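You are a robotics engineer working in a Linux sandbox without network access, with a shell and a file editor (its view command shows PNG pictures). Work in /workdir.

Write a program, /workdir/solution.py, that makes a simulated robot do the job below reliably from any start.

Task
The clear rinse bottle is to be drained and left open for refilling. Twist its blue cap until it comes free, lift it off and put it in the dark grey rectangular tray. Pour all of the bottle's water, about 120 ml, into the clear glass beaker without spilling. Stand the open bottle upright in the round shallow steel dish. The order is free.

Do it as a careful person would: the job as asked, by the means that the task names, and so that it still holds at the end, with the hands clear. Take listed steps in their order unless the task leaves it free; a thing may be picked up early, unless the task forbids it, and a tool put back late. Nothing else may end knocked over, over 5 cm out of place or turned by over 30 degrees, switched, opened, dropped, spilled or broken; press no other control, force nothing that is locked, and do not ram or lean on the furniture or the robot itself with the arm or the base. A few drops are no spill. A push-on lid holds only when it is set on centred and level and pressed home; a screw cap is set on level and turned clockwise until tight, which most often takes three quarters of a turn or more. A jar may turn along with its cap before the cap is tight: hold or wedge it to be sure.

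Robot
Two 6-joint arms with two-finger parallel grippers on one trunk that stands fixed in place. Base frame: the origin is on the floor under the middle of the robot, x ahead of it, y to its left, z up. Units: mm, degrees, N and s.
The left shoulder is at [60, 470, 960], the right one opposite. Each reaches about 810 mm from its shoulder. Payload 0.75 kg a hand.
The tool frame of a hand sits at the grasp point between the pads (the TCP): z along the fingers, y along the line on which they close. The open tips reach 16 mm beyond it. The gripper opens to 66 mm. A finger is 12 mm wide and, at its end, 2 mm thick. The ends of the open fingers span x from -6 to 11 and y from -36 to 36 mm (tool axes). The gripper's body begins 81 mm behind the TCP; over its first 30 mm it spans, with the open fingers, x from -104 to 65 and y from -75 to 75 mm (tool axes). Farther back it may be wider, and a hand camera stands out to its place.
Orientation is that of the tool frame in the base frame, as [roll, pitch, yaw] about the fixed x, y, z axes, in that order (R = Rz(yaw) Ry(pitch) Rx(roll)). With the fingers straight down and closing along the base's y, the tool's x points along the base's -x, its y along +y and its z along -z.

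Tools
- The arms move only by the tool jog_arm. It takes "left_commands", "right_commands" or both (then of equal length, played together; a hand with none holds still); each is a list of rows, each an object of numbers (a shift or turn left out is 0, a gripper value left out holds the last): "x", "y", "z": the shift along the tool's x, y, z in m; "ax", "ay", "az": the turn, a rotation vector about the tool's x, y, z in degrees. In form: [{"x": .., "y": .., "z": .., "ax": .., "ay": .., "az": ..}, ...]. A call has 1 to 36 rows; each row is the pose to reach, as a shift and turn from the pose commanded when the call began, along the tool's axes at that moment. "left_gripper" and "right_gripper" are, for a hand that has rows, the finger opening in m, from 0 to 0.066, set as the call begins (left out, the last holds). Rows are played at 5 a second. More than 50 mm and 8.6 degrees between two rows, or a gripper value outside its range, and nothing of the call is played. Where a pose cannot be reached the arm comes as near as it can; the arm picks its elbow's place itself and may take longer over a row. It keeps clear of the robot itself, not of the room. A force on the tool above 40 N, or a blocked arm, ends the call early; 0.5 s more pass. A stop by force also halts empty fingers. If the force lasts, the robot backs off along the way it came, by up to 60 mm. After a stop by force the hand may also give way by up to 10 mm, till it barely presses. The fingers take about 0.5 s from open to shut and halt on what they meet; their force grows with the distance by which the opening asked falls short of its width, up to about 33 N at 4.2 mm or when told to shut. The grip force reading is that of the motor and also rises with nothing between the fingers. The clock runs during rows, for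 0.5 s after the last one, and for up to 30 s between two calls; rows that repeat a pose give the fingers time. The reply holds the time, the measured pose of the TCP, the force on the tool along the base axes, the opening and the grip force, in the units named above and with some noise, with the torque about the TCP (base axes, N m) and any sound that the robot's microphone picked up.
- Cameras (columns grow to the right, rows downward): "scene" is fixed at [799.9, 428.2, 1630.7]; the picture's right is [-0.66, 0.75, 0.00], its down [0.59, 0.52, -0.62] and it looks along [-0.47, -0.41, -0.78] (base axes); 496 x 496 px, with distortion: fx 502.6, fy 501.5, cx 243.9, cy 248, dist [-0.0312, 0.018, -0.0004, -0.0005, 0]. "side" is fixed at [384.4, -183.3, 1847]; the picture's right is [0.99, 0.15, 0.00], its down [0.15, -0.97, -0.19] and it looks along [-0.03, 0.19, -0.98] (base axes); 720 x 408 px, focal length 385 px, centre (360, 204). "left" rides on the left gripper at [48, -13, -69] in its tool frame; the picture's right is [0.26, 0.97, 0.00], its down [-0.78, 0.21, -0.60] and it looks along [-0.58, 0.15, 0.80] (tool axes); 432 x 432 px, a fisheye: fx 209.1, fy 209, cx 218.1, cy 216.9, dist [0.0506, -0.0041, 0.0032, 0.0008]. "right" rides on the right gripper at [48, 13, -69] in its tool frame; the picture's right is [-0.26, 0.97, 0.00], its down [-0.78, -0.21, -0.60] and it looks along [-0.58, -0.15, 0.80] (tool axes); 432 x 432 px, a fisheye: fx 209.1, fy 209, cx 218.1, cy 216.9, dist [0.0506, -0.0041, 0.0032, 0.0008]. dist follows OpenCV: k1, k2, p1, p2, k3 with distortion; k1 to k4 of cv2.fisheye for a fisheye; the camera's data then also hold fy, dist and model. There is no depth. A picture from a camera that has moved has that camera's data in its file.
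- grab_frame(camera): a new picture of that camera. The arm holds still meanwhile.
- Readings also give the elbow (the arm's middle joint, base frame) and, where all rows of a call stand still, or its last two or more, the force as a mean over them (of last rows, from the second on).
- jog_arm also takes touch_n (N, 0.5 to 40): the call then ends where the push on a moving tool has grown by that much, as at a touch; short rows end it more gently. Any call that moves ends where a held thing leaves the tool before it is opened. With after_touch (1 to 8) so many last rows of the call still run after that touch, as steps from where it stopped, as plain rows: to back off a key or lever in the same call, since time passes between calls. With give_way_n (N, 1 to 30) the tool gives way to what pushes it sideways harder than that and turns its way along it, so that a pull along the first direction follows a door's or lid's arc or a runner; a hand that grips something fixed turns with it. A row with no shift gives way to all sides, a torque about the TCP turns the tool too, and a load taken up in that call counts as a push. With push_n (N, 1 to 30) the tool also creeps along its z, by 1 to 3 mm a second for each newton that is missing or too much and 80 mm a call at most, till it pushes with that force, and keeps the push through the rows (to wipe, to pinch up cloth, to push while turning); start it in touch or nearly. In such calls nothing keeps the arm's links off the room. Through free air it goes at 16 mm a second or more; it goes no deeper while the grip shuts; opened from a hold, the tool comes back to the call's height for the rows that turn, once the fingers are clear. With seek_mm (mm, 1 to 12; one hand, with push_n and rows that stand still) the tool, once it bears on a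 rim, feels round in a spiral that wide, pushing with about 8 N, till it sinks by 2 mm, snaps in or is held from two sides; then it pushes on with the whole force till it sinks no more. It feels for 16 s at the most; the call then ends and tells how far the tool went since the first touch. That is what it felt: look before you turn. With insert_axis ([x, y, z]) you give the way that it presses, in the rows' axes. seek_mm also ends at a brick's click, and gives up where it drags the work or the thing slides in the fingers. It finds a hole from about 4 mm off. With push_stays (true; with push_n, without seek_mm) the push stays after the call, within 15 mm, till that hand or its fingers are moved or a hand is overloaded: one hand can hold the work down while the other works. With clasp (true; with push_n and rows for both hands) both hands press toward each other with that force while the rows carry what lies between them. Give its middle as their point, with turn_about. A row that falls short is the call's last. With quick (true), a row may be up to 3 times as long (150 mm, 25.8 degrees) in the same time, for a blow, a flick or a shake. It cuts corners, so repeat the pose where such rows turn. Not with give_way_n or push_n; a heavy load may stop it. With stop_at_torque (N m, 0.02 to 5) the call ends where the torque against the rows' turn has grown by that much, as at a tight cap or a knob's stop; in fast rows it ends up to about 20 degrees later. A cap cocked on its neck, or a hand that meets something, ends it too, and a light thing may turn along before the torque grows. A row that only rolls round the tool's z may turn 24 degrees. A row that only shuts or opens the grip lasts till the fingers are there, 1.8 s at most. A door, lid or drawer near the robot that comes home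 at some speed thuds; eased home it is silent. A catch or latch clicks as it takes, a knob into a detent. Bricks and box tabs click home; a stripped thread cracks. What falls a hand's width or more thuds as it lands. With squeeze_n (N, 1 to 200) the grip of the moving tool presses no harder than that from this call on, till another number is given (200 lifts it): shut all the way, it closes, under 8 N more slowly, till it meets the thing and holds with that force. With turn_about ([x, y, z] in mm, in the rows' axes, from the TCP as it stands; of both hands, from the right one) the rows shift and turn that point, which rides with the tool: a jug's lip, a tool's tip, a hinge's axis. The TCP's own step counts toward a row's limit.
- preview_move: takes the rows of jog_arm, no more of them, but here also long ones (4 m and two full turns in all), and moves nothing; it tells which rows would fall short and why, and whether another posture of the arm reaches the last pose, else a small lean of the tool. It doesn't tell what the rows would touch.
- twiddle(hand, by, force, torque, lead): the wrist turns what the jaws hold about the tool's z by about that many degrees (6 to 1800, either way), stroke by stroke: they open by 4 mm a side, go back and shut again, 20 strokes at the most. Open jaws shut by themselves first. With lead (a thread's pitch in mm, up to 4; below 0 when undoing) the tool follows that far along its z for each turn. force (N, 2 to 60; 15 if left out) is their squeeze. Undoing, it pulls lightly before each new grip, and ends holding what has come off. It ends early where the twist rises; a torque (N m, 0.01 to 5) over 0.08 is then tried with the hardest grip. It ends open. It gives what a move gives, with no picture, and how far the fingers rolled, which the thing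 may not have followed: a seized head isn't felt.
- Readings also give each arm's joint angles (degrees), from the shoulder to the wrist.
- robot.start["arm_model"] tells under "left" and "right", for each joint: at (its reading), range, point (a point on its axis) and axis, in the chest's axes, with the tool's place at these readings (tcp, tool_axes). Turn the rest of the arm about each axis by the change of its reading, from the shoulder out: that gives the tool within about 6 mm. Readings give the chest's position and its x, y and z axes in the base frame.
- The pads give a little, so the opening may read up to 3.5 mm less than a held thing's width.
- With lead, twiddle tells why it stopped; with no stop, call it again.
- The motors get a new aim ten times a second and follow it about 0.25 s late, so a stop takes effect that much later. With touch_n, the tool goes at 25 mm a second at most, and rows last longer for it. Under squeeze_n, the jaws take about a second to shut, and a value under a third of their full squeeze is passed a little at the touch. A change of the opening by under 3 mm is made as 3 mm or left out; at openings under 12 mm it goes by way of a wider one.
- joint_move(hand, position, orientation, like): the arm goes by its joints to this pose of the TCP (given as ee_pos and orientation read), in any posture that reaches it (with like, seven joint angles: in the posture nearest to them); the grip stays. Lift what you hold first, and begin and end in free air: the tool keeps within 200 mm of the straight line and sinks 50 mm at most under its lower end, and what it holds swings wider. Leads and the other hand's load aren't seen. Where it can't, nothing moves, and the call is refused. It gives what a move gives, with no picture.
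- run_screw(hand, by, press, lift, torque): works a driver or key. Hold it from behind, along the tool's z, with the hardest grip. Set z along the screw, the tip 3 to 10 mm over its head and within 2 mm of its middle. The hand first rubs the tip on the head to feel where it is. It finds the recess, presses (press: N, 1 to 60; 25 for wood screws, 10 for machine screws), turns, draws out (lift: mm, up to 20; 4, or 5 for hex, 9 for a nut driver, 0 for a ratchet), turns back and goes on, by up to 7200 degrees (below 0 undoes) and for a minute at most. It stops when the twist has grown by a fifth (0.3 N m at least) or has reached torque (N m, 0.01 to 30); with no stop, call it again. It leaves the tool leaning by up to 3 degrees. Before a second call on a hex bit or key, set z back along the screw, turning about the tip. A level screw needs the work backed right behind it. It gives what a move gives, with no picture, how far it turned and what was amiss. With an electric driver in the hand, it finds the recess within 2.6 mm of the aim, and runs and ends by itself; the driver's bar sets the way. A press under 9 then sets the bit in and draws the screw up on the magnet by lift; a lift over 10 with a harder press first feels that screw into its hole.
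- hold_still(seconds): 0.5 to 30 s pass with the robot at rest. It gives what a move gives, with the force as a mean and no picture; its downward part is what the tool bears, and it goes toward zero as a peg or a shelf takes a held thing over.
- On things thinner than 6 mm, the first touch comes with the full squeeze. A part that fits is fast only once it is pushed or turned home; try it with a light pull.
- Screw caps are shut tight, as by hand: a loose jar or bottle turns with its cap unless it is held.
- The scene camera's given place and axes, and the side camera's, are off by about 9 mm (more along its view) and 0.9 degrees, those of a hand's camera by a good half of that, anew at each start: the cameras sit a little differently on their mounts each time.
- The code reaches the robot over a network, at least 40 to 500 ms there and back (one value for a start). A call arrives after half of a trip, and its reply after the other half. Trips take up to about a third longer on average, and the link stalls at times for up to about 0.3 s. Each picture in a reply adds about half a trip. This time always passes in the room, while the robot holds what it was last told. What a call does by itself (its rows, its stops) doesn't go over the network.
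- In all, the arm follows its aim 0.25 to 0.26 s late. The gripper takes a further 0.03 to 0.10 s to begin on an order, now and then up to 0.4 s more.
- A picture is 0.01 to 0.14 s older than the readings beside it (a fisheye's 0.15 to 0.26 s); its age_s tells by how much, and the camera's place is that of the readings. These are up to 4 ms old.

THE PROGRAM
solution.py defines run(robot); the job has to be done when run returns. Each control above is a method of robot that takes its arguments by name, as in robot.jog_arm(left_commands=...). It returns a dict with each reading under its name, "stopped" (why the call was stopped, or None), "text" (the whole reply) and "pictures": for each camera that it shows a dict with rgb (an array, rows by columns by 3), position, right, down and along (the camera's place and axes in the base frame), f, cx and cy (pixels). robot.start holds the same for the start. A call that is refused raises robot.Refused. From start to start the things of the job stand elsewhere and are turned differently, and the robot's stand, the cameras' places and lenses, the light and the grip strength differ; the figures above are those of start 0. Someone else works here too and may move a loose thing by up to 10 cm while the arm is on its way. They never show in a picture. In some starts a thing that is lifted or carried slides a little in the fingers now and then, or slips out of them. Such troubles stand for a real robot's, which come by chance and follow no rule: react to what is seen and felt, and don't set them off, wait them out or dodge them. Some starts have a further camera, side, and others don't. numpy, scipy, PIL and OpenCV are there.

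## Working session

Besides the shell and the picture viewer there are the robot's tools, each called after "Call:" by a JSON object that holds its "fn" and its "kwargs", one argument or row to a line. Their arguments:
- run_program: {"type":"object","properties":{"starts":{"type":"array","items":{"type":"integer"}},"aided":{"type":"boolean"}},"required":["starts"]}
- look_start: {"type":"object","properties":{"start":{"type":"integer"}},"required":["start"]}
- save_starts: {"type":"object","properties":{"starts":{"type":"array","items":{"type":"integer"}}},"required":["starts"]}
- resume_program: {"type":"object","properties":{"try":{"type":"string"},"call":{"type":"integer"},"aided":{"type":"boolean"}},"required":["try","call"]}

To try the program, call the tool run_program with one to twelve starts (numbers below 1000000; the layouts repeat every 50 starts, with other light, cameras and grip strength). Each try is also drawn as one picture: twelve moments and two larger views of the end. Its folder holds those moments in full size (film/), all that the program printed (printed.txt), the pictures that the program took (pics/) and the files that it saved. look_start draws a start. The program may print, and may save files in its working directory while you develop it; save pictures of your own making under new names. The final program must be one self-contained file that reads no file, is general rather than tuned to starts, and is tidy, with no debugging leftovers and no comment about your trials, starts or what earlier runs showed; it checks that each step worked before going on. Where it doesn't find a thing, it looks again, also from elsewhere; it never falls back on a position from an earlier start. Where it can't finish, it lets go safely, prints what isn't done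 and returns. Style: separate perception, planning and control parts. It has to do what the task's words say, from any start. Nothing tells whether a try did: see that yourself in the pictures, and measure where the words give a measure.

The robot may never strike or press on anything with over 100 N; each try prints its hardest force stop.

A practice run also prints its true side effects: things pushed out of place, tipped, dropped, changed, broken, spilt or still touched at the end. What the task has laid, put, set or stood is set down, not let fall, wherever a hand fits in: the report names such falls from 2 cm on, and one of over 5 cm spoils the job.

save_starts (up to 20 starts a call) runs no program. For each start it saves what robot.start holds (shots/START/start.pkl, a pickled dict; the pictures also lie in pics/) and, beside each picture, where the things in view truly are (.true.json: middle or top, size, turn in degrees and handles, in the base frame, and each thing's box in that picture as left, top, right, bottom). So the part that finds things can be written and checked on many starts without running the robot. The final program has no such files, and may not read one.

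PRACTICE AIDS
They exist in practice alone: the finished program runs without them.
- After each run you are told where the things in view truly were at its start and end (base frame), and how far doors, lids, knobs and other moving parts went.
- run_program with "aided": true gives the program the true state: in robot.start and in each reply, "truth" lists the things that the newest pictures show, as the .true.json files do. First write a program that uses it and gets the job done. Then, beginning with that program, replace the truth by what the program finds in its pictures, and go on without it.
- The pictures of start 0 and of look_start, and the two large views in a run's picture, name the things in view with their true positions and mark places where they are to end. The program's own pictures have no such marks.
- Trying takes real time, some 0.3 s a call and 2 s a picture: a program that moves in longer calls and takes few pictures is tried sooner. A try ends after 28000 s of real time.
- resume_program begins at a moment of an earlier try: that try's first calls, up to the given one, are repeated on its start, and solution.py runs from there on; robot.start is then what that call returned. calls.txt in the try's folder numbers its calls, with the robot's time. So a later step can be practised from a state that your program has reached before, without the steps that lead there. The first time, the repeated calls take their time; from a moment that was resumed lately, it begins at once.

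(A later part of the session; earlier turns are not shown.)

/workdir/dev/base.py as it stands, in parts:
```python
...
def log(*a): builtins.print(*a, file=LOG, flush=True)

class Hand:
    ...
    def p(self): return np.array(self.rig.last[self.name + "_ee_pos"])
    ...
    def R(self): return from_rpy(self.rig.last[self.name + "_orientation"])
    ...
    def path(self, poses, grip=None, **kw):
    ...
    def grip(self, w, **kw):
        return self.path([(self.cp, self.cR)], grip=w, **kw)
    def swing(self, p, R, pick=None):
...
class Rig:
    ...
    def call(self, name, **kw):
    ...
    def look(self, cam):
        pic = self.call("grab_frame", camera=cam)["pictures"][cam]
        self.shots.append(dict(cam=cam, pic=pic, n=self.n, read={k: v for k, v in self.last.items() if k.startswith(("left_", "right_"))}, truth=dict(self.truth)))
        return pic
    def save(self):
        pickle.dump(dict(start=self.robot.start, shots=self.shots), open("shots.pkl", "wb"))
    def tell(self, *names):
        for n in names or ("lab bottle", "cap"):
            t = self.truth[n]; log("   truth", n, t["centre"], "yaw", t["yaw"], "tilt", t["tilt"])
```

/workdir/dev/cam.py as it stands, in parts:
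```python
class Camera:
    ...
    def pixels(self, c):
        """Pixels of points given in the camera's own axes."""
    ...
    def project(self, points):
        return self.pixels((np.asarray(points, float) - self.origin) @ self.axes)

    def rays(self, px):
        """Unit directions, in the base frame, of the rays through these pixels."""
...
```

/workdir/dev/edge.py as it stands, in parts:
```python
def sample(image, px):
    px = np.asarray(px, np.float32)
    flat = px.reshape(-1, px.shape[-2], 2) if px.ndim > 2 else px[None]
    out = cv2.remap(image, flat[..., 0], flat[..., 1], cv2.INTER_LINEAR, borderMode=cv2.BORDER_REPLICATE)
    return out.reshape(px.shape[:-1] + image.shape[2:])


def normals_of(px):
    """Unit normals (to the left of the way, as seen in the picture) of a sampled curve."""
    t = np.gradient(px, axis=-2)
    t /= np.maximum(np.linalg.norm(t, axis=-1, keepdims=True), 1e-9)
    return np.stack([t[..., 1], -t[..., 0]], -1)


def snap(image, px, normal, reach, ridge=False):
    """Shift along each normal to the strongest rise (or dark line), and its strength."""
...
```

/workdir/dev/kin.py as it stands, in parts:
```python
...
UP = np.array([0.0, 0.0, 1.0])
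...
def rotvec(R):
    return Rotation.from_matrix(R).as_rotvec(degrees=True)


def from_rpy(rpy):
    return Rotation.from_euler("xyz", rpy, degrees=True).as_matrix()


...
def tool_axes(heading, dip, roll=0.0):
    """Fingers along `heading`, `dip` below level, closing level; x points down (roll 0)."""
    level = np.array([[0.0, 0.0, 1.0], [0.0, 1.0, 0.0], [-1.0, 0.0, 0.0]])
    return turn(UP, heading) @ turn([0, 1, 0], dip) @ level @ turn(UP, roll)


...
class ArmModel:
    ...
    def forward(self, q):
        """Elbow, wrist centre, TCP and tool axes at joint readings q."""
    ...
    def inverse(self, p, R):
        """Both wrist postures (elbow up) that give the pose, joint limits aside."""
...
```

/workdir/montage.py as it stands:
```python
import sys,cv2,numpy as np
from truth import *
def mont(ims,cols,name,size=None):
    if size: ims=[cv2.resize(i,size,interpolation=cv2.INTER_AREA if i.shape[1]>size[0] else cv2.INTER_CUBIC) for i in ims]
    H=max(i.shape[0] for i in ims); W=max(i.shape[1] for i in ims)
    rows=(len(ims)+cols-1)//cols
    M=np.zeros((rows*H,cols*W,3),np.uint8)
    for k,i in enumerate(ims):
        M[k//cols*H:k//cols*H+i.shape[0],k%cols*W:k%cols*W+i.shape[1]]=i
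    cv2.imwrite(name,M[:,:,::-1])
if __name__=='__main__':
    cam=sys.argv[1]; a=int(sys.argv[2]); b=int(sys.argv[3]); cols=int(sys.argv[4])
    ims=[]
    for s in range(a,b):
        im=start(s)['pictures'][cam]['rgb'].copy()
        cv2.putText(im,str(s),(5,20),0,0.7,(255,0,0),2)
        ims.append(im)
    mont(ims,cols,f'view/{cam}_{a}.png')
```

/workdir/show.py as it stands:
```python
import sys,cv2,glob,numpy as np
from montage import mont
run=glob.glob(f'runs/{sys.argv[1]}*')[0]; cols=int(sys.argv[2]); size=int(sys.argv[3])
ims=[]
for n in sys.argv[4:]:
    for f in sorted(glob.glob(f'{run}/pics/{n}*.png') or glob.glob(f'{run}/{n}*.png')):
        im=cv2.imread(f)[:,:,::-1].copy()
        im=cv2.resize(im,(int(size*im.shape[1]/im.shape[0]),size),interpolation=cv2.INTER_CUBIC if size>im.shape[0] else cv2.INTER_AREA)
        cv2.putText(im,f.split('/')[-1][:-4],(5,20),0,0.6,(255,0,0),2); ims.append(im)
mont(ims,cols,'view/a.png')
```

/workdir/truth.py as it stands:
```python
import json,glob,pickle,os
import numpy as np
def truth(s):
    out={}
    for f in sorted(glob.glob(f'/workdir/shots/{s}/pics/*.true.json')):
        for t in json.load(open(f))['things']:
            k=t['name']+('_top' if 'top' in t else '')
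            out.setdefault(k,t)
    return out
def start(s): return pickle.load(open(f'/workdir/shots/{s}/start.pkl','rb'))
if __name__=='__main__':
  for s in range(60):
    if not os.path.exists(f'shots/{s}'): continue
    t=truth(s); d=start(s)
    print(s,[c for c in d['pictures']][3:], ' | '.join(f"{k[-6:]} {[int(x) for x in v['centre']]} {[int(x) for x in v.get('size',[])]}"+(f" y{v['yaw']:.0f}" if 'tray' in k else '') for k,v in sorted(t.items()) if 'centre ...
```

View /workdir/view/a.png

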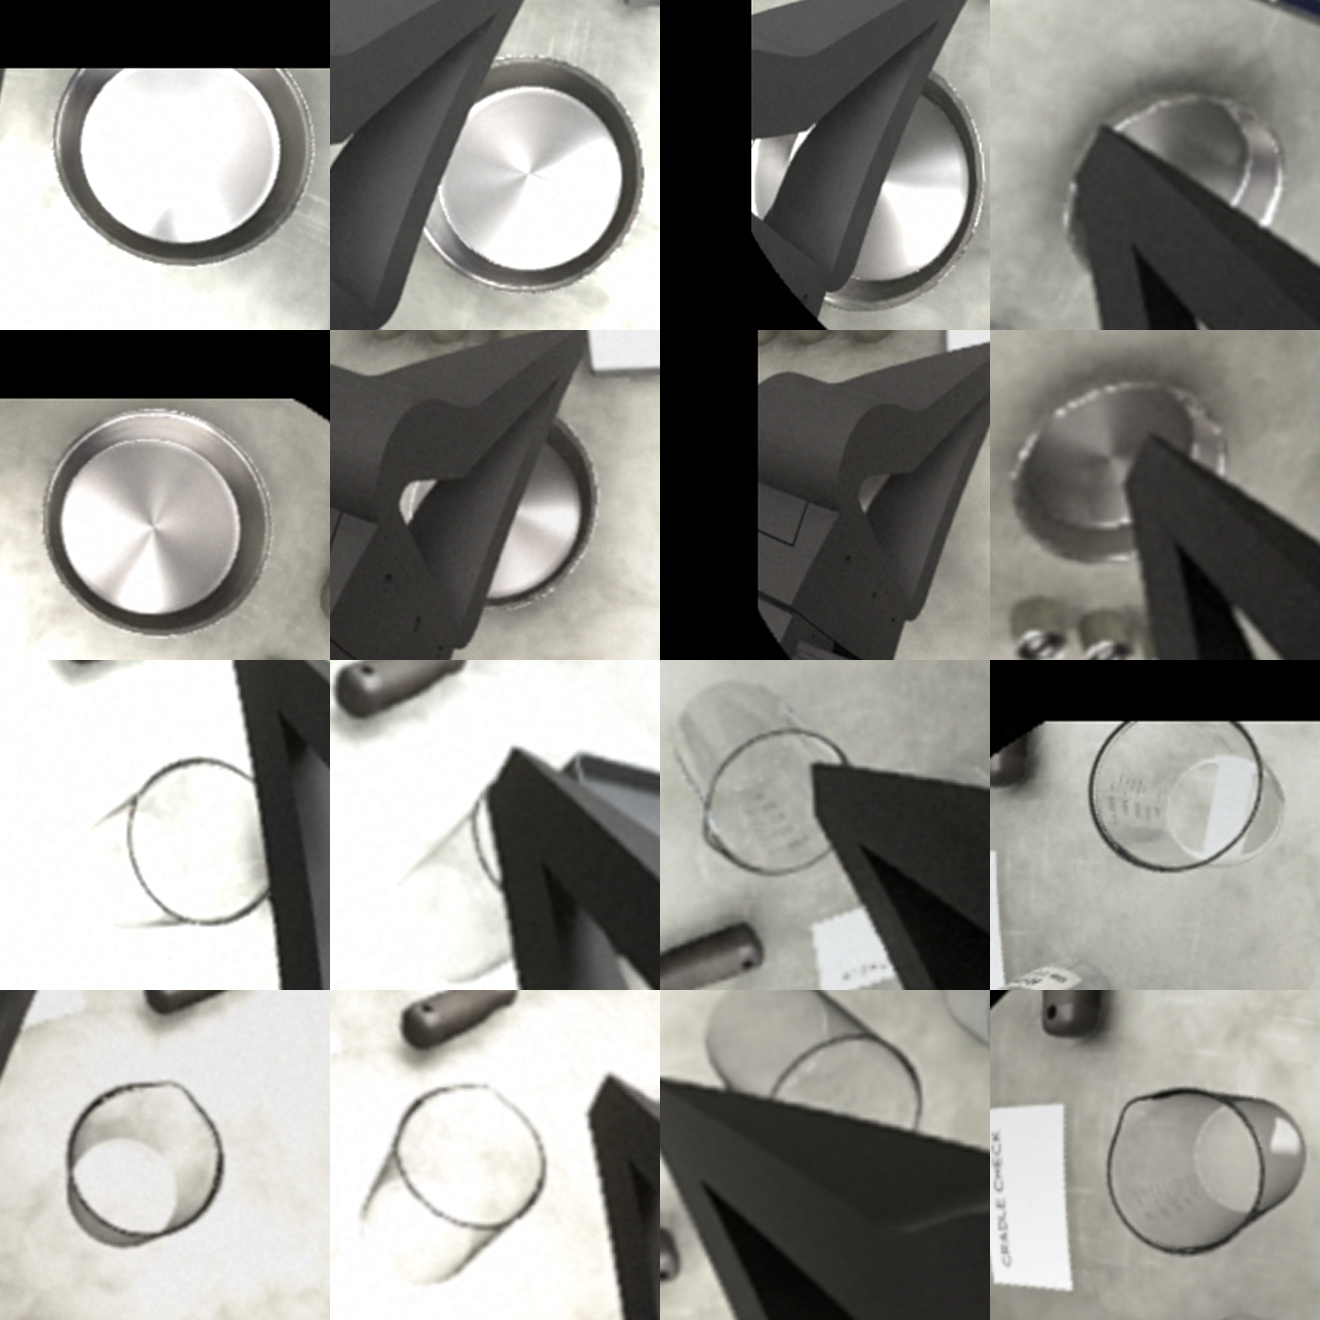

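```bash
cd /workdir && cat > dev/vis0.py <<'EOF'
import cv2
from scipy.optimize import least_squares

FINGER_EDGES = np.array([[[8.1, 1.8, 18.2], [17.6, 22.5, -29.0]],
                         [[6.7, 0.3, 16.7], [1.8, 0.2, 16.6]],
                         [[-2.3, 0.6, 13.1], [-24.3, 6.6, -47.6]]])
CAP_R, CAP_H = 23.5, 26.0

def toolcam(pic, p, R):
    C = Camera(pic); C.origin = R.T @ (C.origin - p); C.axes = R.T @ C.axes
    return C

def fit_mount(pic, p, R, width):
    C = toolcam(pic, p, R)
    grey = cv2.GaussianBlur(np.log(C.rgb.astype(np.float32).mean(2) + 15), (0, 0), 0.7)
    curves, signs = [], []
    for side in (-1, 1):
        for (a, b), t, s in zip(FINGER_EDGES, (np.linspace(0.08, 0.95, 16), np.linspace(0, 1, 4), np.linspace(0, 1, 16)), (1, -1, -1)):
            curves.append((a + t[:, None] * (b - a) + [0, width / 2, 0]) * [1, side, 1]); signs += [s * side] * len(t)
    P = np.concatenate(curves)
    n = np.concatenate([normals_of(C.project(c)) for c in curves]) * np.array(signs)[:, None]
    g = np.arange(-16, 16.1, 1.0); O = np.stack(np.meshgrid(g, g[4:-4], g), -1).reshape(-1, 1, 3)
    px = C.project(P - O)
    sc = np.clip(sample(grey, px + 2 * n) - sample(grey, px - 2 * n), -0.5, 0.8).mean(1)
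    v = np.r_[O[sc.argmax(), 0], 0, 0, 0]
    def proj(v): return C.pixels((P - C.origin - v[:3]) @ Rotation.from_rotvec(v[3:], degrees=True).as_matrix() @ C.axes)
    for reach in (4, 2.5):
        px = proj(v); d, st = snap(grey, px, n, reach); t = px + n * d[:, None]; w = np.clip((st - 0.15) / 0.3, 0, 1)
        v = least_squares(lambda v: np.r_[((proj(v) - t) * n).sum(1) * w / 0.3, v / [6, 6, 6, .3, .3, .3]], v, loss="soft_l1").x
    return v, sc.max()

def handview(pic, p, R, v):
    C = toolcam(pic, p, R); C.origin = C.origin + v[:3]; C.axes = Rotation.from_rotvec(v[3:], degrees=True).as_matrix() @ C.axes
    C.origin = p + R @ C.origin; C.axes = R @ C.axes
    return C

def blueness(rgb):
    f = rgb.astype(np.float32)
    return cv2.GaussianBlur(f[..., 2] - 0.5 * (f[..., 0] + f[..., 1]), (0, 0), 0.7)

def cap_outline(C, c, up):
    """Silhouette points of the cap relative to its middle, in the cap's frame."""
    e1 = C.origin - c; h = e1 @ up; e1 = e1 - h * up; d = np.linalg.norm(e1); e1 /= d; e2 = np.cross(up, e1)
    lim = np.arccos(min(1.0, CAP_R / d))
    def arc(a0, a1, z):
        a = np.linspace(a0, a1, max(3, int(abs(a1 - a0) * 8)))
        return CAP_R * (np.cos(a)[:, None] * e1 + np.sin(a)[:, None] * e2) + z * up
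    s = np.linspace(-0.35, 0.35, 6)[:, None] * CAP_H * up
    out = [arc(lim, 2 * np.pi - lim, CAP_H / 2 * (1 if h > CAP_H / 2 else -1))] if abs(h) > CAP_H / 2 else [arc(-lim, lim, CAP_H / 2)]
    if lim > 0.1:
        out += [arc(-lim, lim, -CAP_H / 2 * (1 if h > -CAP_H / 2 else -1)), arc(lim, lim, 0)[0] + s, arc(-lim, -lim, 0)[0] + s]
    return out

def fit_cap(C, guess, up=UP, tilt=4.0):
    B = blueness(C.rgb)
    f = C.rgb.astype(np.float32)
    mask = ((B > 18) & (B > 0.25 * f[..., 2])).astype(np.uint8)
    mask = cv2.morphologyEx(mask, cv2.MORPH_OPEN, np.ones((3, 3), np.uint8))
    n, lab, st, cen = cv2.connectedComponentsWithStats(mask)
    g = C.project(guess); dist = np.linalg.norm(guess - C.origin); area = np.pi * (CAP_R * 1.08 * C.focal[0] / dist) ** 2
    k = min(range(1, n), key=lambda k: np.linalg.norm(cen[k] - g) / np.sqrt(area) + abs(np.log(st[k, 4] / area)))
    x = np.r_[C.origin + C.rays(cen[k]) * dist, 0, 0]
    for reach in (12, 8, 4, 2.5):
        Q = Rotation.from_rotvec([x[3], x[4], 0], degrees=True).as_matrix()
        cur = cap_outline(C, x[:3], Q @ up); P = np.concatenate(cur) @ Q
        px = C.project(P @ Q.T + x[:3]); nr = np.concatenate([normals_of(C.project(c + x[:3])) for c in cur])
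        nr *= np.sign(((C.project(x[:3]) - px) * nr).sum(1))[:, None]
        d, s = snap(B, px, nr, reach); t = px + nr * d[:, None]; w = np.clip((s - 5) / 10, 0, 1)
        def res(x):
            Q = Rotation.from_rotvec([x[3], x[4], 0], degrees=True).as_matrix()
            return np.r_[((C.project(P @ Q.T + x[:3]) - t) * nr).sum(1) * w / (reach * 0.2), x[3:] / (tilt if reach < 5 else 0.1)]
        r = least_squares(res, x, loss="cauchy"); x = r.x
    return x, (np.abs(r.fun[:-2]) < 2)[w > 0.5].sum() / len(w), t[w > 0.5]
EOF
cat > t_cap.py <<'EOF'
import pickle,cv2,numpy as np,glob
for f in ('kin','cam','edge','vis0'): exec(open(f'dev/{f}.py').read())
np.set_printoptions(precision=1,suppress=True,linewidth=200)
for run in (5,14,21):
    D=pickle.load(open(f'runs/005_start{run}/shots.pkl','rb')); S=D['shots']; M={}
    for i,h in enumerate(('left','right')):
        s=S[i]; M[h],sc=fit_mount(s['pic'],np.array(s['read'][h+'_ee_pos']),from_rpy(s['read'][h+'_orientation']),66); print(h,M[h],sc)
    for i,s in enumerate(S):
        h=s['cam']
        if h not in M: continue
        C=handview(s['pic'],np.array(s['read'][h+'_ee_pos']),from_rpy(s['read'][h+'_orientation']),M[h]); c=np.array(s['truth']['cap']['centre'])
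        if np.abs(C.project(c)-216).max()>190 or np.linalg.norm(c-C.origin)>260: continue
        x,q,t=fit_cap(C,c)
        if q>0.6: print(run,i,h,'dist %.0f q %.2f'%(np.linalg.norm(c-C.origin),q),x[:3]-c,x[3:], 'range err %.1f'%(np.linalg.norm(x[:3]-C.origin)-np.linalg.norm(c-C.origin)))
EOF
python3 t_cap.py
```

```text
left [ 6.2  1.3 -2.9 -0.5 -0.1  0.1] 0.66506696
right [ 1.9 -0.2  3.   0.   0.4  0.3] 0.76508784
5 2 left dist 246 q 0.95 [-14.2  -3.8  -8.4] [-1.1  3.2] range err 3.4
5 9 left dist 196 q 0.64 [  1.1  -2.4 -11.1] [2.9 3.4] range err 10.6
5 10 left dist 200 q 0.77 [ 8.4  6.3 -9.1] [-4.7 -2. ] range err 5.4
5 11 left dist 183 q 1.00 [ 9.1  5.9 -4.5] [-0.2 -0.1] range err 2.7
5 15 right dist 196 q 1.00 [ 0.6 -1.2 -4.1] [-2.1 -0.2] range err 2.1
5 18 left dist 220 q 0.62 [  5.2   5.1 -16.1] [-2.7  1. ] range err 11.1
5 21 left dist 214 q 1.00 [ 11.3   5.5 -13.6] [ 5.1 -0.9] range err 5.0
5 26 right dist 172 q 0.98 [ 2.5 -3.4 -3.4] [0.2 0. ] range err 1.5
5 27 right dist 176 q 0.98 [ 1.1 -3.7 -3.1] [-0.4 -0.2] range err 1.6
5 28 right dist 162 q 1.00 [ 3.2 -3.  -2.7] [1.1 1. ] range err 1.2
5 29 right dist 123 q 1.00 [ 2.9 -3.6 -2.3] [0.5 0.2] range err 0.5
5 30 right dist 123 q 1.00 [ 1.1 -3.8 -1.8] [-0.1 -0.3] range err 0.9
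left [-1.5 -0.3  8.4 -0.1  0.1 -0.1] 0.713004
right [  2.5  -3.1 -11.1   0.4  -0.1  -0.2] 0.75654185
14 8 left dist 238 q 1.00 [ -6.4 -27.3   8.8] [-0.8 -1.3] range err 1.6
14 9 left dist 221 q 0.98 [ -1.1 -18.5  10.1] [-0.4 -0.8] range err -0.3
14 10 left dist 213 q 0.90 [ -5.7 -21.1   4.1] [ 0.3 -1.2] range err -0.6
14 18 left dist 238 q 0.93 [ -4.9 -24.7   9.4] [-1.3 -1.7] range err 0.4
14 19 left dist 233 q 0.97 [ -3.6 -27.5  15.1] [-1.8 -1.6] range err -6.3
14 20 left dist 214 q 0.98 [ -7.7 -33.   16.8] [-1.8 -2.1] range err -10.6
14 21 left dist 215 q 1.00 [-11.7 -25.6   1.9] [-1.7 -1.7] range err 7.5
14 22 left dist 202 q 1.00 [-19.9 -30.2   0.3] [-0.3  0.6] range err 9.6
14 26 right dist 252 q 1.00 [  2.7 -11.4 -12.7] [-4.4  2.1] range err 5.0
14 29 right dist 197 q 1.00 [ 4.3 -9.4 -9. ] [-4.   1.8] range err 4.6
left [ 7.8 -5.4 -6.4 -0.2 -0.1  0.3] 0.68383884
right [ 0.5  2.3 -2.6  0.3 -0.6 -0.1] 0.7366242
21 4 left dist 248 q 0.77 [ -5.5 -10.8  -2.5] [-2.3  0.9] range err 4.7
21 7 left dist 242 q 0.93 [ 5.6 11.5 -3. ] [-0.3 -1.7] range err 0.5
21 8 left dist 190 q 0.74 [ 7.1  9.6 -2.1] [ 2.5 -2.7] range err 3.4
21 9 left dist 179 q 0.64 [ 17.5   2.4 -23.7] [16.5 14.3] range err 28.1
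21 10 left dist 186 q 0.68 [5.7 8.8 2.4] [ 1.  -1.6] range err -1.1
21 13 left dist 208 q 0.71 [ 6.6  8.4 -1.6] [ 3.5 -0.1] range err -3.9
21 14 left dist 239 q 0.94 [ 5.6 10.7 -3. ] [1.1 0.1] range err 0.8
21 18 left dist 200 q 0.82 [ 5.2 10.9 -0.4] [-0.6 -2.6] range err 0.3
21 19 left dist 197 q 0.92 [ 3.  12.8 -2.3] [ 1.8 -0.8] range err 4.8
21 22 left dist 137 q 0.69 [9.8 9.2 4.3] [-1.  -2.7] range err -5.3
21 27 right dist 250 q 1.00 [-8.   6.8 -1.2] [1.7 3.9] range err 1.3
21 28 right dist 212 q 1.00 [-11.4   6.6  -1.3] [0.5 2.9] range err 3.8
21 30 right dist 196 q 1.00 [-5.1  4.3 -0.6] [1.4 4.1] range err 0.7
```

```bash
cd /workdir && python3 - <<'EOF'
import re,numpy as np
exec(open('dev/kin.py').read())
from truth import start
np.set_printoptions(precision=2,suppress=True,linewidth=200)
num=lambda s:np.array([float(x) for x in re.findall(r'-?\d+\.?\d*',s)])
for run in (5,14,21):
    d=start(run); M={h[0]:ArmModel(d['arm_model'][h],np.array(d['chest position'])) for h in ('left','right')}
    L=open(f'runs/005_start{run}/log.txt').read().split('\n'); rec={'l':[],'r':[]}
    for a,b in zip(L,L[1:]):
        m=re.search(r' ([lr]) p(\[.*?\])',a)
        if not m or 'err' not in b: continue
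        h=m.group(1); v=num(b); q=v[-7:]; _,_,p,R=M[h].forward(q)
        cp=p-v[:3]; cR=Rotation.from_rotvec(-v[3:6],degrees=True).as_matrix()@R
        qc=min(M[h].inverse(cp,cR),key=lambda x:np.abs(x-q).sum()); rec[h].append((q,q-qc))
    for h in 'lr':
        Q=np.array([r[0] for r in rec[h]]); E=np.array([r[1] for r in rec[h]]); dq=np.diff(Q,axis=0); E=E[1:]
        s=f'{run}{h}'
        for j in (0,1,3,4,5,6):
            up=E[dq[:,j]>1,j]; dn=E[dq[:,j]<-1,j]
            s+=f' | j{j} +:{up.mean() if len(up) else 9:.2f}±{up.std() if len(up) else 0:.2f} -:{dn.mean() if len(dn) else 9:.2f}±{dn.std() if len(dn) else 0:.2f}'
        print(s)
EOF
```

```text
5l | j0 +:-0.21±0.13 -:0.26±0.12 | j1 +:0.13±0.16 -:1.83±0.29 | j3 +:-0.10±0.31 -:0.78±0.15 | j4 +:0.05±0.21 -:0.35±0.39 | j5 +:-0.12±0.07 -:0.34±0.29 | j6 +:-0.26±0.41 -:0.27±0.24
5r | j0 +:-0.30±0.04 -:0.46±0.19 | j1 +:0.08±0.14 -:1.49±0.20 | j3 +:0.05±0.10 -:0.93±0.29 | j4 +:-0.62±0.00 -:0.20±0.00 | j5 +:-0.28±0.06 -:0.32±0.20 | j6 +:-0.35±0.10 -:0.23±0.20
14l | j0 +:-0.14±0.07 -:0.12±0.12 | j1 +:0.03±0.11 -:1.78±0.30 | j3 +:-0.27±0.23 -:0.95±0.18 | j4 +:0.08±0.29 -:0.44±0.28 | j5 +:-0.28±0.09 -:0.44±0.12 | j6 +:-0.31±0.29 -:0.27±0.34
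14r | j0 +:-0.18±0.10 -:0.24±0.04 | j1 +:0.18±0.22 -:1.44±0.18 | j3 +:-0.17±0.10 -:0.87±0.25 | j4 +:-0.76±0.00 -:0.30±0.00 | j5 +:-0.40±0.00 -:0.22±0.16 | j6 +:-0.26±0.19 -:0.31±0.16
21l | j0 +:-0.14±0.18 -:0.16±0.10 | j1 +:0.19±0.13 -:1.75±0.41 | j3 +:-0.04±0.08 -:0.72±0.19 | j4 +:-0.08±0.17 -:0.33±0.29 | j5 +:-0.28±0.25 -:0.48±0.18 | j6 +:-0.33±0.39 -:0.36±0.22
21r | j0 +:-0.22±0.03 -:0.13±0.13 | j1 +:0.24±0.37 -:1.46±0.20 | j3 +:-0.10±0.05 -:0.66±0.69 | j4 +:-0.81±0.00 -:0.50±0.00 | j5 +:0.07±0.48 -:0.32±0.20 | j6 +:-0.29±0.17 -:0.31±0.19
```

```bash
cd /workdir && cat >> dev/base.py <<'EOF'

LAG = np.array([[-0.2, 0.12, 0, -0.08, -0.25, -0.25, -0.3], [0.2, 1.6, 0, 0.8, 0.3, 0.35, 0.3]])
def _solve(self, p, R, near):
    qs = self.model.inverse(p, R)
    if not qs: raise ValueError("unreachable")
    return min(qs, key=lambda q: np.abs(q - near).sum())
def _follow(self, poses, learn=True, **kw):
    if not hasattr(self, "lag"): self.lag = LAG.copy()
    q0 = self.solve(self.p, self.R, self.q); off = q0 - self.solve(self.cp, self.cR, q0)
    at = q0.copy(); way = np.full(7, -1); out = []; q = q0
    for p, R in poses:
        q = self.solve(p, R, q)
        for j in range(7):
            if abs(q[j] - at[j]) > 0.06:
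                way[j] = int(q[j] < at[j]); at[j] = q[j]; off[j] = self.lag[way[j], j]
        out.append(self.model.forward(q - off)[2:])
    r = self.path(out, **kw)
    if learn and not r["stopped"]:
        q1 = self.solve(self.p, self.R, self.q); e = q1 - (q - off)
        for j in range(7):
            if way[j] >= 0 and (abs(q1[j] - q0[j]) > 0.25 or abs(q[j] - q0[j]) > 0.12): self.lag[way[j], j] += 0.7 * (e[j] - self.lag[way[j], j])
    log("     miss", self.p - poses[-1][0], rotvec(self.R @ poses[-1][1].T))
    return r
def _to(self, p, R, step=15.0, turn_step=6.0, tol=1.2, tries=2, **kw):
    p = np.array(p, float)
    for k in range(tries + 1):
        d = p - self.p; a = rotvec(R @ self.R.T)
        if k and np.linalg.norm(d) < tol: break
        n = min(35, int(max(2, np.ceil(np.linalg.norm(d) / step), np.ceil(np.linalg.norm(a) / turn_step))))
        poses = [(self.p + d * i / n, Rotation.from_rotvec(a * i / n, degrees=True).as_matrix() @ self.R) for i in range(1, n + 1)]
        r = self.follow(poses + poses[-1:], **kw)
        if r["stopped"]: break
    return r
Hand.solve, Hand.follow, Hand.to = _solve, _follow, _to
def _view(self, h):
    pic = self.look(h.name)
    if not hasattr(h, "mount"):
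        h.mount, sc = fit_mount(pic, h.p, h.R, h.width); log("mount", h.mount, sc)
    return handview(pic, h.p, h.R, h.mount)
Rig.view = _view
EOF
cat > dev/e3.py <<'EOF'

def run(robot):
    g = Rig(robot); L, Rr = g.left, g.right
    g.view(L); g.view(Rr)
    b = np.array(g.truth["cap"]["centre"])
    hd = np.degrees(np.arctan2(b[1]-470, b[0]-60))
    R = tool_axes(hd, 12); z = R[:, 2]
    L.swing(b + UP*100 - z*80, R)
    Rr.swing(b + np.array([-20, -150, 80.]), tool_axes(80, 55, 0))
    L.to(b - z*70, R)
    def see():
        nonlocal b
        x, q, t = fit_cap(g.view(L), b)
        log("cap", x, q, "in tool", L.R.T @ (x[:3] - L.p)); g.tell("cap")
        b = x[:3]
    see()
    L.to(b - z*35, R); see()
    for depth in (-5, 5, 15, 25):
        L.to(b - R @ [4, 0, -depth], R); see()
        L.grip(0, squeeze_n=6); log("WIDTH", depth, L.width)
        L.grip(0, squeeze_n=200); L.grip(0); log("WIDTH", depth, L.width)
        see()
        L.grip(66)
    g.view(Rr)
    p0 = L.p
    for dz in (20, 30, 40, 50):
        L.to(p0 - UP*dz, R, step=4, tries=0, learn=False); g.view(L); g.tell("lab bottle")
    g.view(Rr)
    L.grip(0); L.grip(0); log("WIDTH body", L.width)
    L.to(L.p + UP*40, R, step=6, tries=0); g.view(L); g.view(Rr); g.tell("lab bottle")
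    g.call("hold_still", seconds=1.0); log(g.last["text"])
    g.save()
EOF
cat dev/kin.py dev/cam.py dev/edge.py dev/vis0.py dev/base.py dev/e3.py > solution.py
```

```text
(no output)
```

Call:
{"fn": "run_program", "kwargs": {
  "starts": [5],
  "aided": true
}}

```text
start 5: the program ran to its end; ended at 71 s after 63 calls; force stops 0; side effects: water jug is still touched; picture: runs/006_start5/film.png
truly, at the start (base frame, mm): lab bottle middle [374.0, -30.0, 848.0], turned 144.0 degrees; cap middle [374.0, -30.0, 909.0], turned 144.0 degrees; cap tray top [327.0, -394.0, 784.0], turned 84.0 degrees; lab beaker middle [429.0, -159.0, 827.0], turned 46.0 degrees; nut dish top [463.0, 280.0, 794.0], turned -2.0 degrees; cap tray middle [327.0, -394.0, 792.0], turned 84.0 degrees; steel parts dish middle [463.0, 280.0, 801.0], turned -2.0 degrees; nut driver middle [580.0, -300.0, 795.0], turned -82.0 degrees; felt wiping block middle [590.0, 190.0, 789.0], turned -80.0 degrees
truly, at the end (base frame, mm): lab bottle middle [373.0, -28.0, 874.0], turned 144.0 degrees; cap middle [373.0, -29.0, 934.0], turned 144.0 degrees; cap tray top [327.0, -394.0, 784.0], turned 84.0 degrees; lab beaker middle [429.0, -159.0, 827.0], turned 46.0 degrees; nut dish top [463.0, 280.0, 794.0], turned -2.0 degrees; index card middle [610.0, -80.0, 781.0], turned -87.0 degrees; cap tray middle [327.0, -394.0, 792.0], turned 84.0 degrees; nut driver middle [580.0, -300.0, 795.0], turned -82.0 degrees; felt wiping block middle [590.0, 190.0, 789.0], turned -80.0 degrees; steel parts dish middle [463.0, 280.0, 801.0], turned -2.0 degrees; rubber stamp middle [780.0, -140.0, 819.0], turned -90.0 degrees; torch middle [710.0, -300.0, 802.0], turned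 -96.0 degrees; marking paint tin middle [780.0, 70.0, 796.0], turned -90.0 degrees; left bench drawer middle [429.0, 300.0, 673.0], slid to 0.0 (shut 0.0, open 340.0); suspension bush middle [600.0, 310.0, 800.0], turned -90.0 degrees
truly, parts that move: left bench drawer slides from 0 (shut) to 340 (open) mm: 0 at the start, 0 to 0 on the way, 0 at the end; right bench drawer slides from 0 (shut) to 340 (open) mm: 0 at the start, 0 to 0 on the way, 0 at the end
```

```bash
cd /workdir && grep -v "  err\|grab_frame\|^left_\|^right_\|^chest" runs/006_start5/log.txt | cut -c1-150 | awk '/jog_arm/{j=$0; next} /miss/{print j, $0; next} {print}' | sed 's/jog_arm//; s/  */ /g' | cut -c1-170; ls runs/006_start5/pics | grep png | tail -12 | tr '\n' ' '
```

```text
mount [ 6.2 1.3 -2.9 -0.5 -0.1 0.1] 0.66506696
mount [ 1.9 -0. 3. 0. 0.4 0.3] 0.7519717
3 joint_move 9.8 l p[332.2, 34.0, 1005.8] F[8.8, -12.9, -4.1] T[0.35, 0.2, -0.04] w66.0 g0.1 
 swing err [ -0.2 -2.3 -19.8] [ 2.2 1.4 -0. ] [ 57.9 4.4 0. 124.2 -0. -26.7 -0. ] [ 58.1 6.5 0. 124.1 0.2 -26. -0.2]
4 joint_move 12.1 r p[353.5, -179.5, 975.0] F[12.3, 9.6, 0.3] T[-0.19, 0.22, 0.15] w66.0 g0.0 
 swing err [ -0.5 0.5 -14. ] [-1.5 1.6 0.2] [ 32.9 -2.4 0. 113.8 34.1 48.5 -65.6] [ 33.1 -0.4 0. 113.6 33.5 48.8 -65.2]
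5 14.1 l p[337.3, 28.0, 925.2] F[-6.7, 8.3, 7.5] T[0.34, 0.23, 0.07] w66.0 g0.1 miss [-0.3 0. 1.6] [-0.1 -0.2 -0.2]
6 15.3 l p[339.0, 27.4, 925.1] F[-4.5, 7.7, 4.1] T[-0.3, -0.18, 0.03] w66.0 g0.1 miss [ 1.4 -0.6 1.5] [-0.3 0. 0.1]
7 16.5 l p[338.0, 28.1, 922.3] F[3.1, -1.4, 7.6] T[0.36, 0.24, -0.06] w66.0 g0.2 miss [ 0.4 0.1 -1.3] [0.3 0.1 0.3]
cap [391.8 -23.1 904.8 3.3 -2.9] 0.8928571428571429 in tool [ 1.8 17.9 74.2]
 truth cap [374.0, -30.0, 909.0] yaw 144.0 tilt 0
9 18.1 l p[374.1, 5.6, 909.1] F[-8.7, 10.8, 5.5] T[-0.36, -0.17, 0.07] w66.0 g0.1 miss [ 0.5 -0.3 -2.9] [ 0.3 0.4 -0. ]
10 19.3 l p[374.0, 5.5, 909.1] F[5.8, -5.6, -5.7] T[0.11, 0.02, -0.02] w66.0 g0.0 miss [ 0.4 -0.4 -2.9] [0.4 0.1 0.2]
11 20.5 l p[373.1, 5.9, 909.1] F[5.7, -10.0, -5.4] T[0.37, 0.22, 0.03] w66.0 g0.1 miss [-0.5 0. -2.9] [ 0.1 0.2 -0. ]
cap [385.2 -19. 910.5 -0.5 -6.3] 0.4262295081967213 in tool [-7.2 -3. 26.6]
 truth cap [374.0, -30.0, 909.0] yaw 144.0 tilt 0
13 21.9 l p[380.7, -15.4, 913.9] F[-8.1, 10.9, 3.5] T[-0.35, -0.19, 0.04] w66.0 g0.0 miss [-2.4 0.2 -1.6] [ 0.4 0.2 -0.3]
14 23.1 l p[382.5, -15.9, 914.2] F[-6.7, 10.3, 6.4] T[0.39, 0.21, -0.02] w66.0 g0.1 miss [-0.6 -0.3 -1.3] [ 0.1 0.1 -0. ]
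15 24.3 l p[382.8, -16.4, 915.4] F[-2.9, 1.8, -8.6] T[-0.35, -0.21, 0.06] w66.0 g0.0 miss [-0.3 -0.8 -0.1] [-0. -0.1 -0.2]
cap [385.1 -20.6 912.3 1.2 -4. ] 0.29508196721311475 in tool [ 2.1 -0.3 5.4]
 truth cap [374.0, -30.0, 909.0] yaw 144.0 tilt 0
WIDTH -5 46.7
WIDTH -5 46.0
cap [388.3 -23.7 911. -3.3 -9. ] 0.1774193548387097 in tool [ 3.7 -0.9 9.5]
 truth cap [373.0, -31.0, 909.0] yaw 144.0 tilt 0
22 31.0 l p[392.5, -28.0, 914.4] F[-7.7, 11.8, 4.8] T[-0.32, -0.2, -0.04] w66.0 g0.1 miss [1.1 0.5 0.5] [-0.3 0.1 0.4]
23 32.2 l p[391.3, -28.6, 913.3] F[-6.3, 8.3, 3.4] T[-0.36, -0.18, 0.0] w66.0 g0.1 miss [-0.1 -0.1 -0.6] [ 0.1 -0.1 -0.1]
cap [388.8 -25.9 916.5 -1.1 -4.8] 0.2786885245901639 in tool [-2.4 -0.7 -4.2]
 truth cap [374.0, -31.0, 909.0] yaw 144.0 tilt 0
WIDTH 5 43.5
WIDTH 5 42.8
cap [387.9 -28.6 919.7 -4.3 1.9] 0.16393442622950818 in tool [-6.2 -2.5 -4. ]
 truth cap [373.0, -32.0, 909.0] yaw 144.0 tilt 0
30 39.0 l p[396.8, -41.9, 919.4] F[-7.2, 14.1, 3.7] T[-0.33, -0.21, -0.09] w65.8 g0.1 miss [ 0.7 -0.2 -1.1] [-0.1 -0.1 -0. ]
31 40.2 l p[396.3, -41.5, 917.5] F[8.5, -9.9, -7.1] T[-0.3, -0.22, -0.06] w65.8 g0.1 miss [ 0.2 0.2 -3. ] [0.4 0.3 0.2]
32 41.4 l p[396.1, -40.7, 916.9] F[8.1, -11.6, -9.5] T[-0.14, -0.09, 0.0] w65.8 g0.0 miss [ 0. 1. -3.6] [0.4 0.4 0.2]
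cap [391.3 -35. 918.4 -2.4 -5.9] 0.25806451612903225 in tool [ 0.2 -1. -7.5]
 truth cap [373.0, -32.0, 909.0] yaw 144.0 tilt 0
WIDTH 15 40.7
WIDTH 15 40.0
cap [397.9 -35.3 920.6 -1.5 -2.3] 0.08196721311475409 in tool [-2.5 4.2 -3.5]
 truth cap [371.0, -32.0, 909.0] yaw 144.0 tilt 0
39 48.7 l p[410.7, -58.0, 920.1] F[-9.6, 12.6, 4.1] T[-0.32, -0.2, 0.04] w66.0 g0.1 miss [-0.7 -1.3 0.8] [0.1 0. 0.1]
40 49.9 l p[411.7, -55.4, 917.7] F[1.1, -3.7, 6.2] T[0.36, 0.22, 0.06] w66.0 g0.2 miss [ 0.3 1.3 -1.6] [ 0.3 0.2 -0.1]
41 51.1 l p[410.9, -56.8, 918.4] F[-7.2, 11.1, 6.0] T[0.36, 0.24, 0.07] w66.0 g0.1 miss [-0.5 -0.1 -0.9] [ 0.1 -0.1 -0.2]
cap [397. -32. 928.5 -0.1 -0.2] 0.0 in tool [ -4. 1.3 -29.9]
 truth cap [371.0, -32.0, 909.0] yaw 144.0 tilt 0
WIDTH 25 36.1
WIDTH 25 35.2
cap [397.9 -33.6 932.4 -0.9 -0.8] 0.03278688524590164 in tool [ -7.4 2.9 -29.4]
 truth cap [374.0, -31.0, 909.0] yaw 144.0 tilt 0
49 59.9 l p[409.7, -58.3, 897.7] F[-6.3, 11.5, 7.2] T[0.42, 0.21, -0.07] w66.0 g0.1 miss [-0.1 0.2 -1.5] [-0.2 0.2 0. ]
 truth lab bottle [374.0, -31.0, 848.0] yaw 144.0 tilt 0
51 61.4 l p[409.7, -58.2, 888.6] F[-8.0, 11.1, 7.4] T[0.35, 0.24, 0.06] w66.0 g0.2 miss [-0.1 0.3 -0.6] [-0.3 0.2 -0.1]
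 truth lab bottle [374.0, -31.0, 848.0] yaw 144.0 tilt 0
53 62.9 l p[409.2, -59.1, 879.7] F[-6.6, 9.6, 6.9] T[0.33, 0.26, -0.02] w66.0 g0.0 miss [-0.6 -0.6 0.5] [-0.2 0.2 0. ]
 truth lab bottle [374.0, -31.0, 848.0] yaw 144.0 tilt 0
55 64.5 l p[409.4, -57.9, 868.6] F[-8.8, 10.0, 8.0] T[0.36, 0.26, 0.09] w66.0 g0.0 miss [-0.4 0.6 -0.6] [-0.1 -0. -0.2]
 truth lab bottle [374.0, -31.0, 848.0] yaw 144.0 tilt 0
WIDTH body 58.2
60 69.4 l p[409.6, -55.5, 893.0] F[8.9, -15.7, -15.4] T[-0.47, -0.24, 0.06] w58.2 g33.1 miss [ -1.8 2.5 -15.4] [1. 0.7 0.3]
 truth lab bottle [373.0, -28.0, 873.0] yaw 144.0 tilt 1
63 hold_still 71.2 
time_s: 71.2
039_left.png 044_left.png 050_left.png 055_left.png 057_right.png 059_left.png 062_left.png 064_left.png 066_left.png 067_right.png 072_left.png 073_right.png 
```

```bash
cd /workdir && ls runs/006_start5/pics | grep png | tr '\n' ' '; python3 show.py 006 4 432 010 015 020 030 044 066 072 073
```

```text
000_left.png 000_right.png 000_scene.png 000_side.png 001_left.png 002_right.png 010_left.png 015_left.png 019_left.png 024_left.png 029_left.png 033_left.png 039_left.png 044_left.png 050_left.png 055_left.png 057_right.png 059_left.png 062_left.png 064_left.png 066_left.png 067_right.png 072_left.png 073_right.png 
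```

View /workdir/view/a.png

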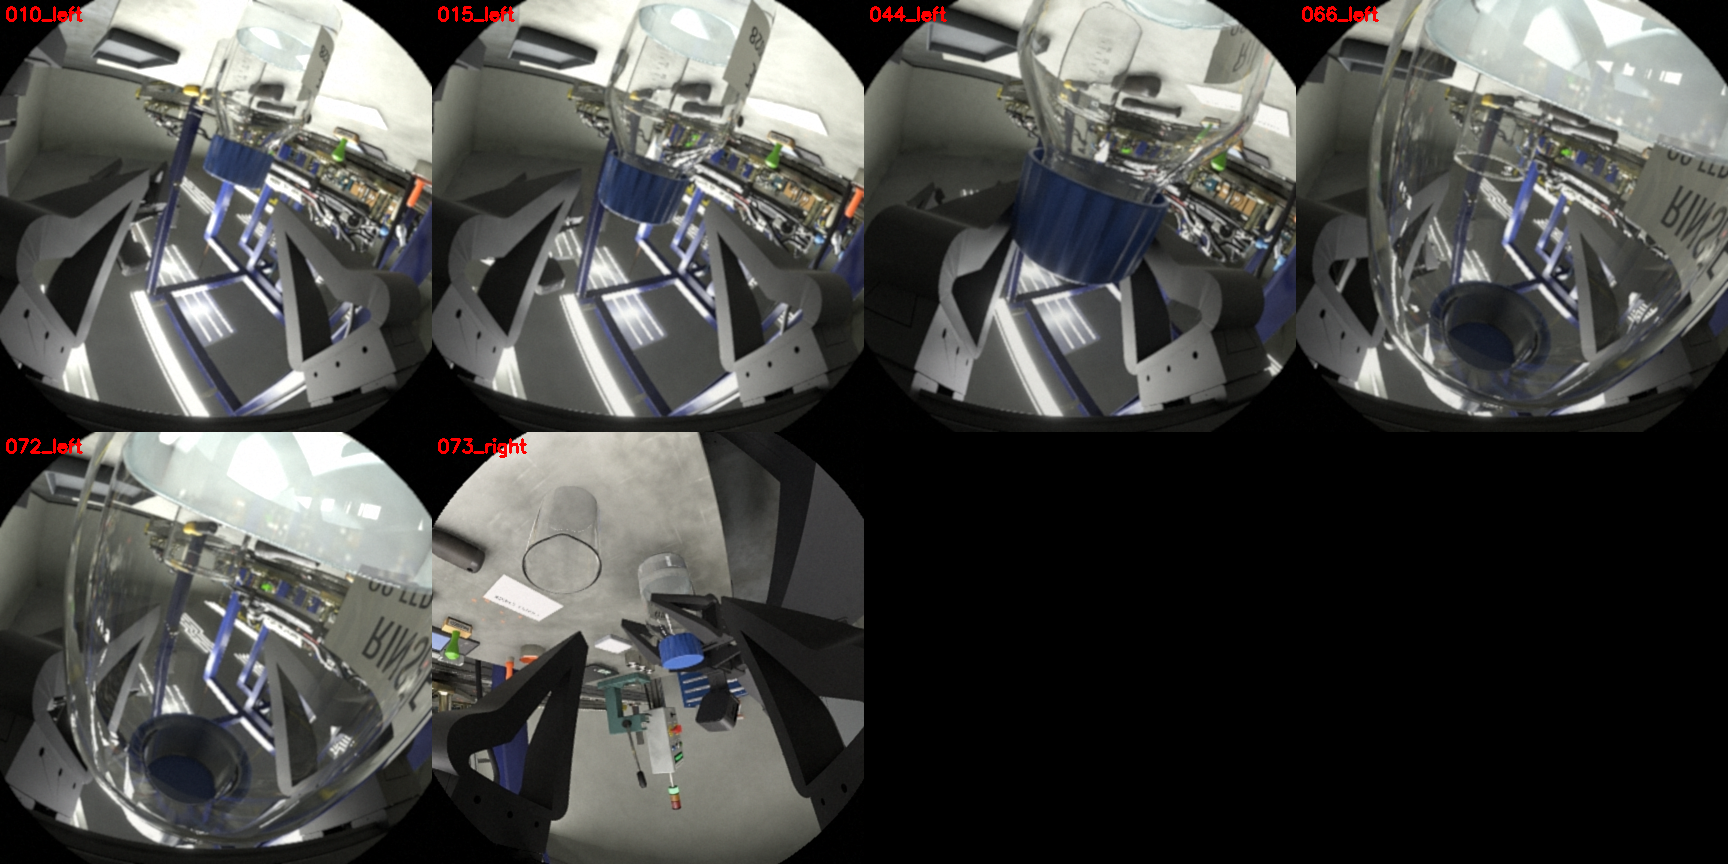

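```bash
cd /workdir && python3 - <<'EOF'
import json,cv2,numpy as np
for f in ('kin','cam','edge'): exec(open(f'dev/{f}.py').read())
from truth import *
from montage import mont
ims=[]
for name,z,r,cams in (('steel parts dish',822,110,('scene','side','left')),('cap tray',805,160,('scene','right')),('lab beaker',875,70,('scene','side'))):
  for cam in cams:
    k=0
    for s in range(8,60,3):
        T=truth(s)
        if name not in T: continue
        C=Camera(start(s)['pictures'][cam]); c=np.r_[T[name]['centre'][:2],z]
        g=np.linspace(-r,r,180); X,Y=np.meshgrid(g,g); P=np.stack([c[0]+X,c[1]+Y,X*0+z],-1)
        ims.append(sample(C.rgb,C.project(P))); k+=1
        if k==10: break
mont(ims,10,'view/a.png')
EOF
```

```text
(no output)
```

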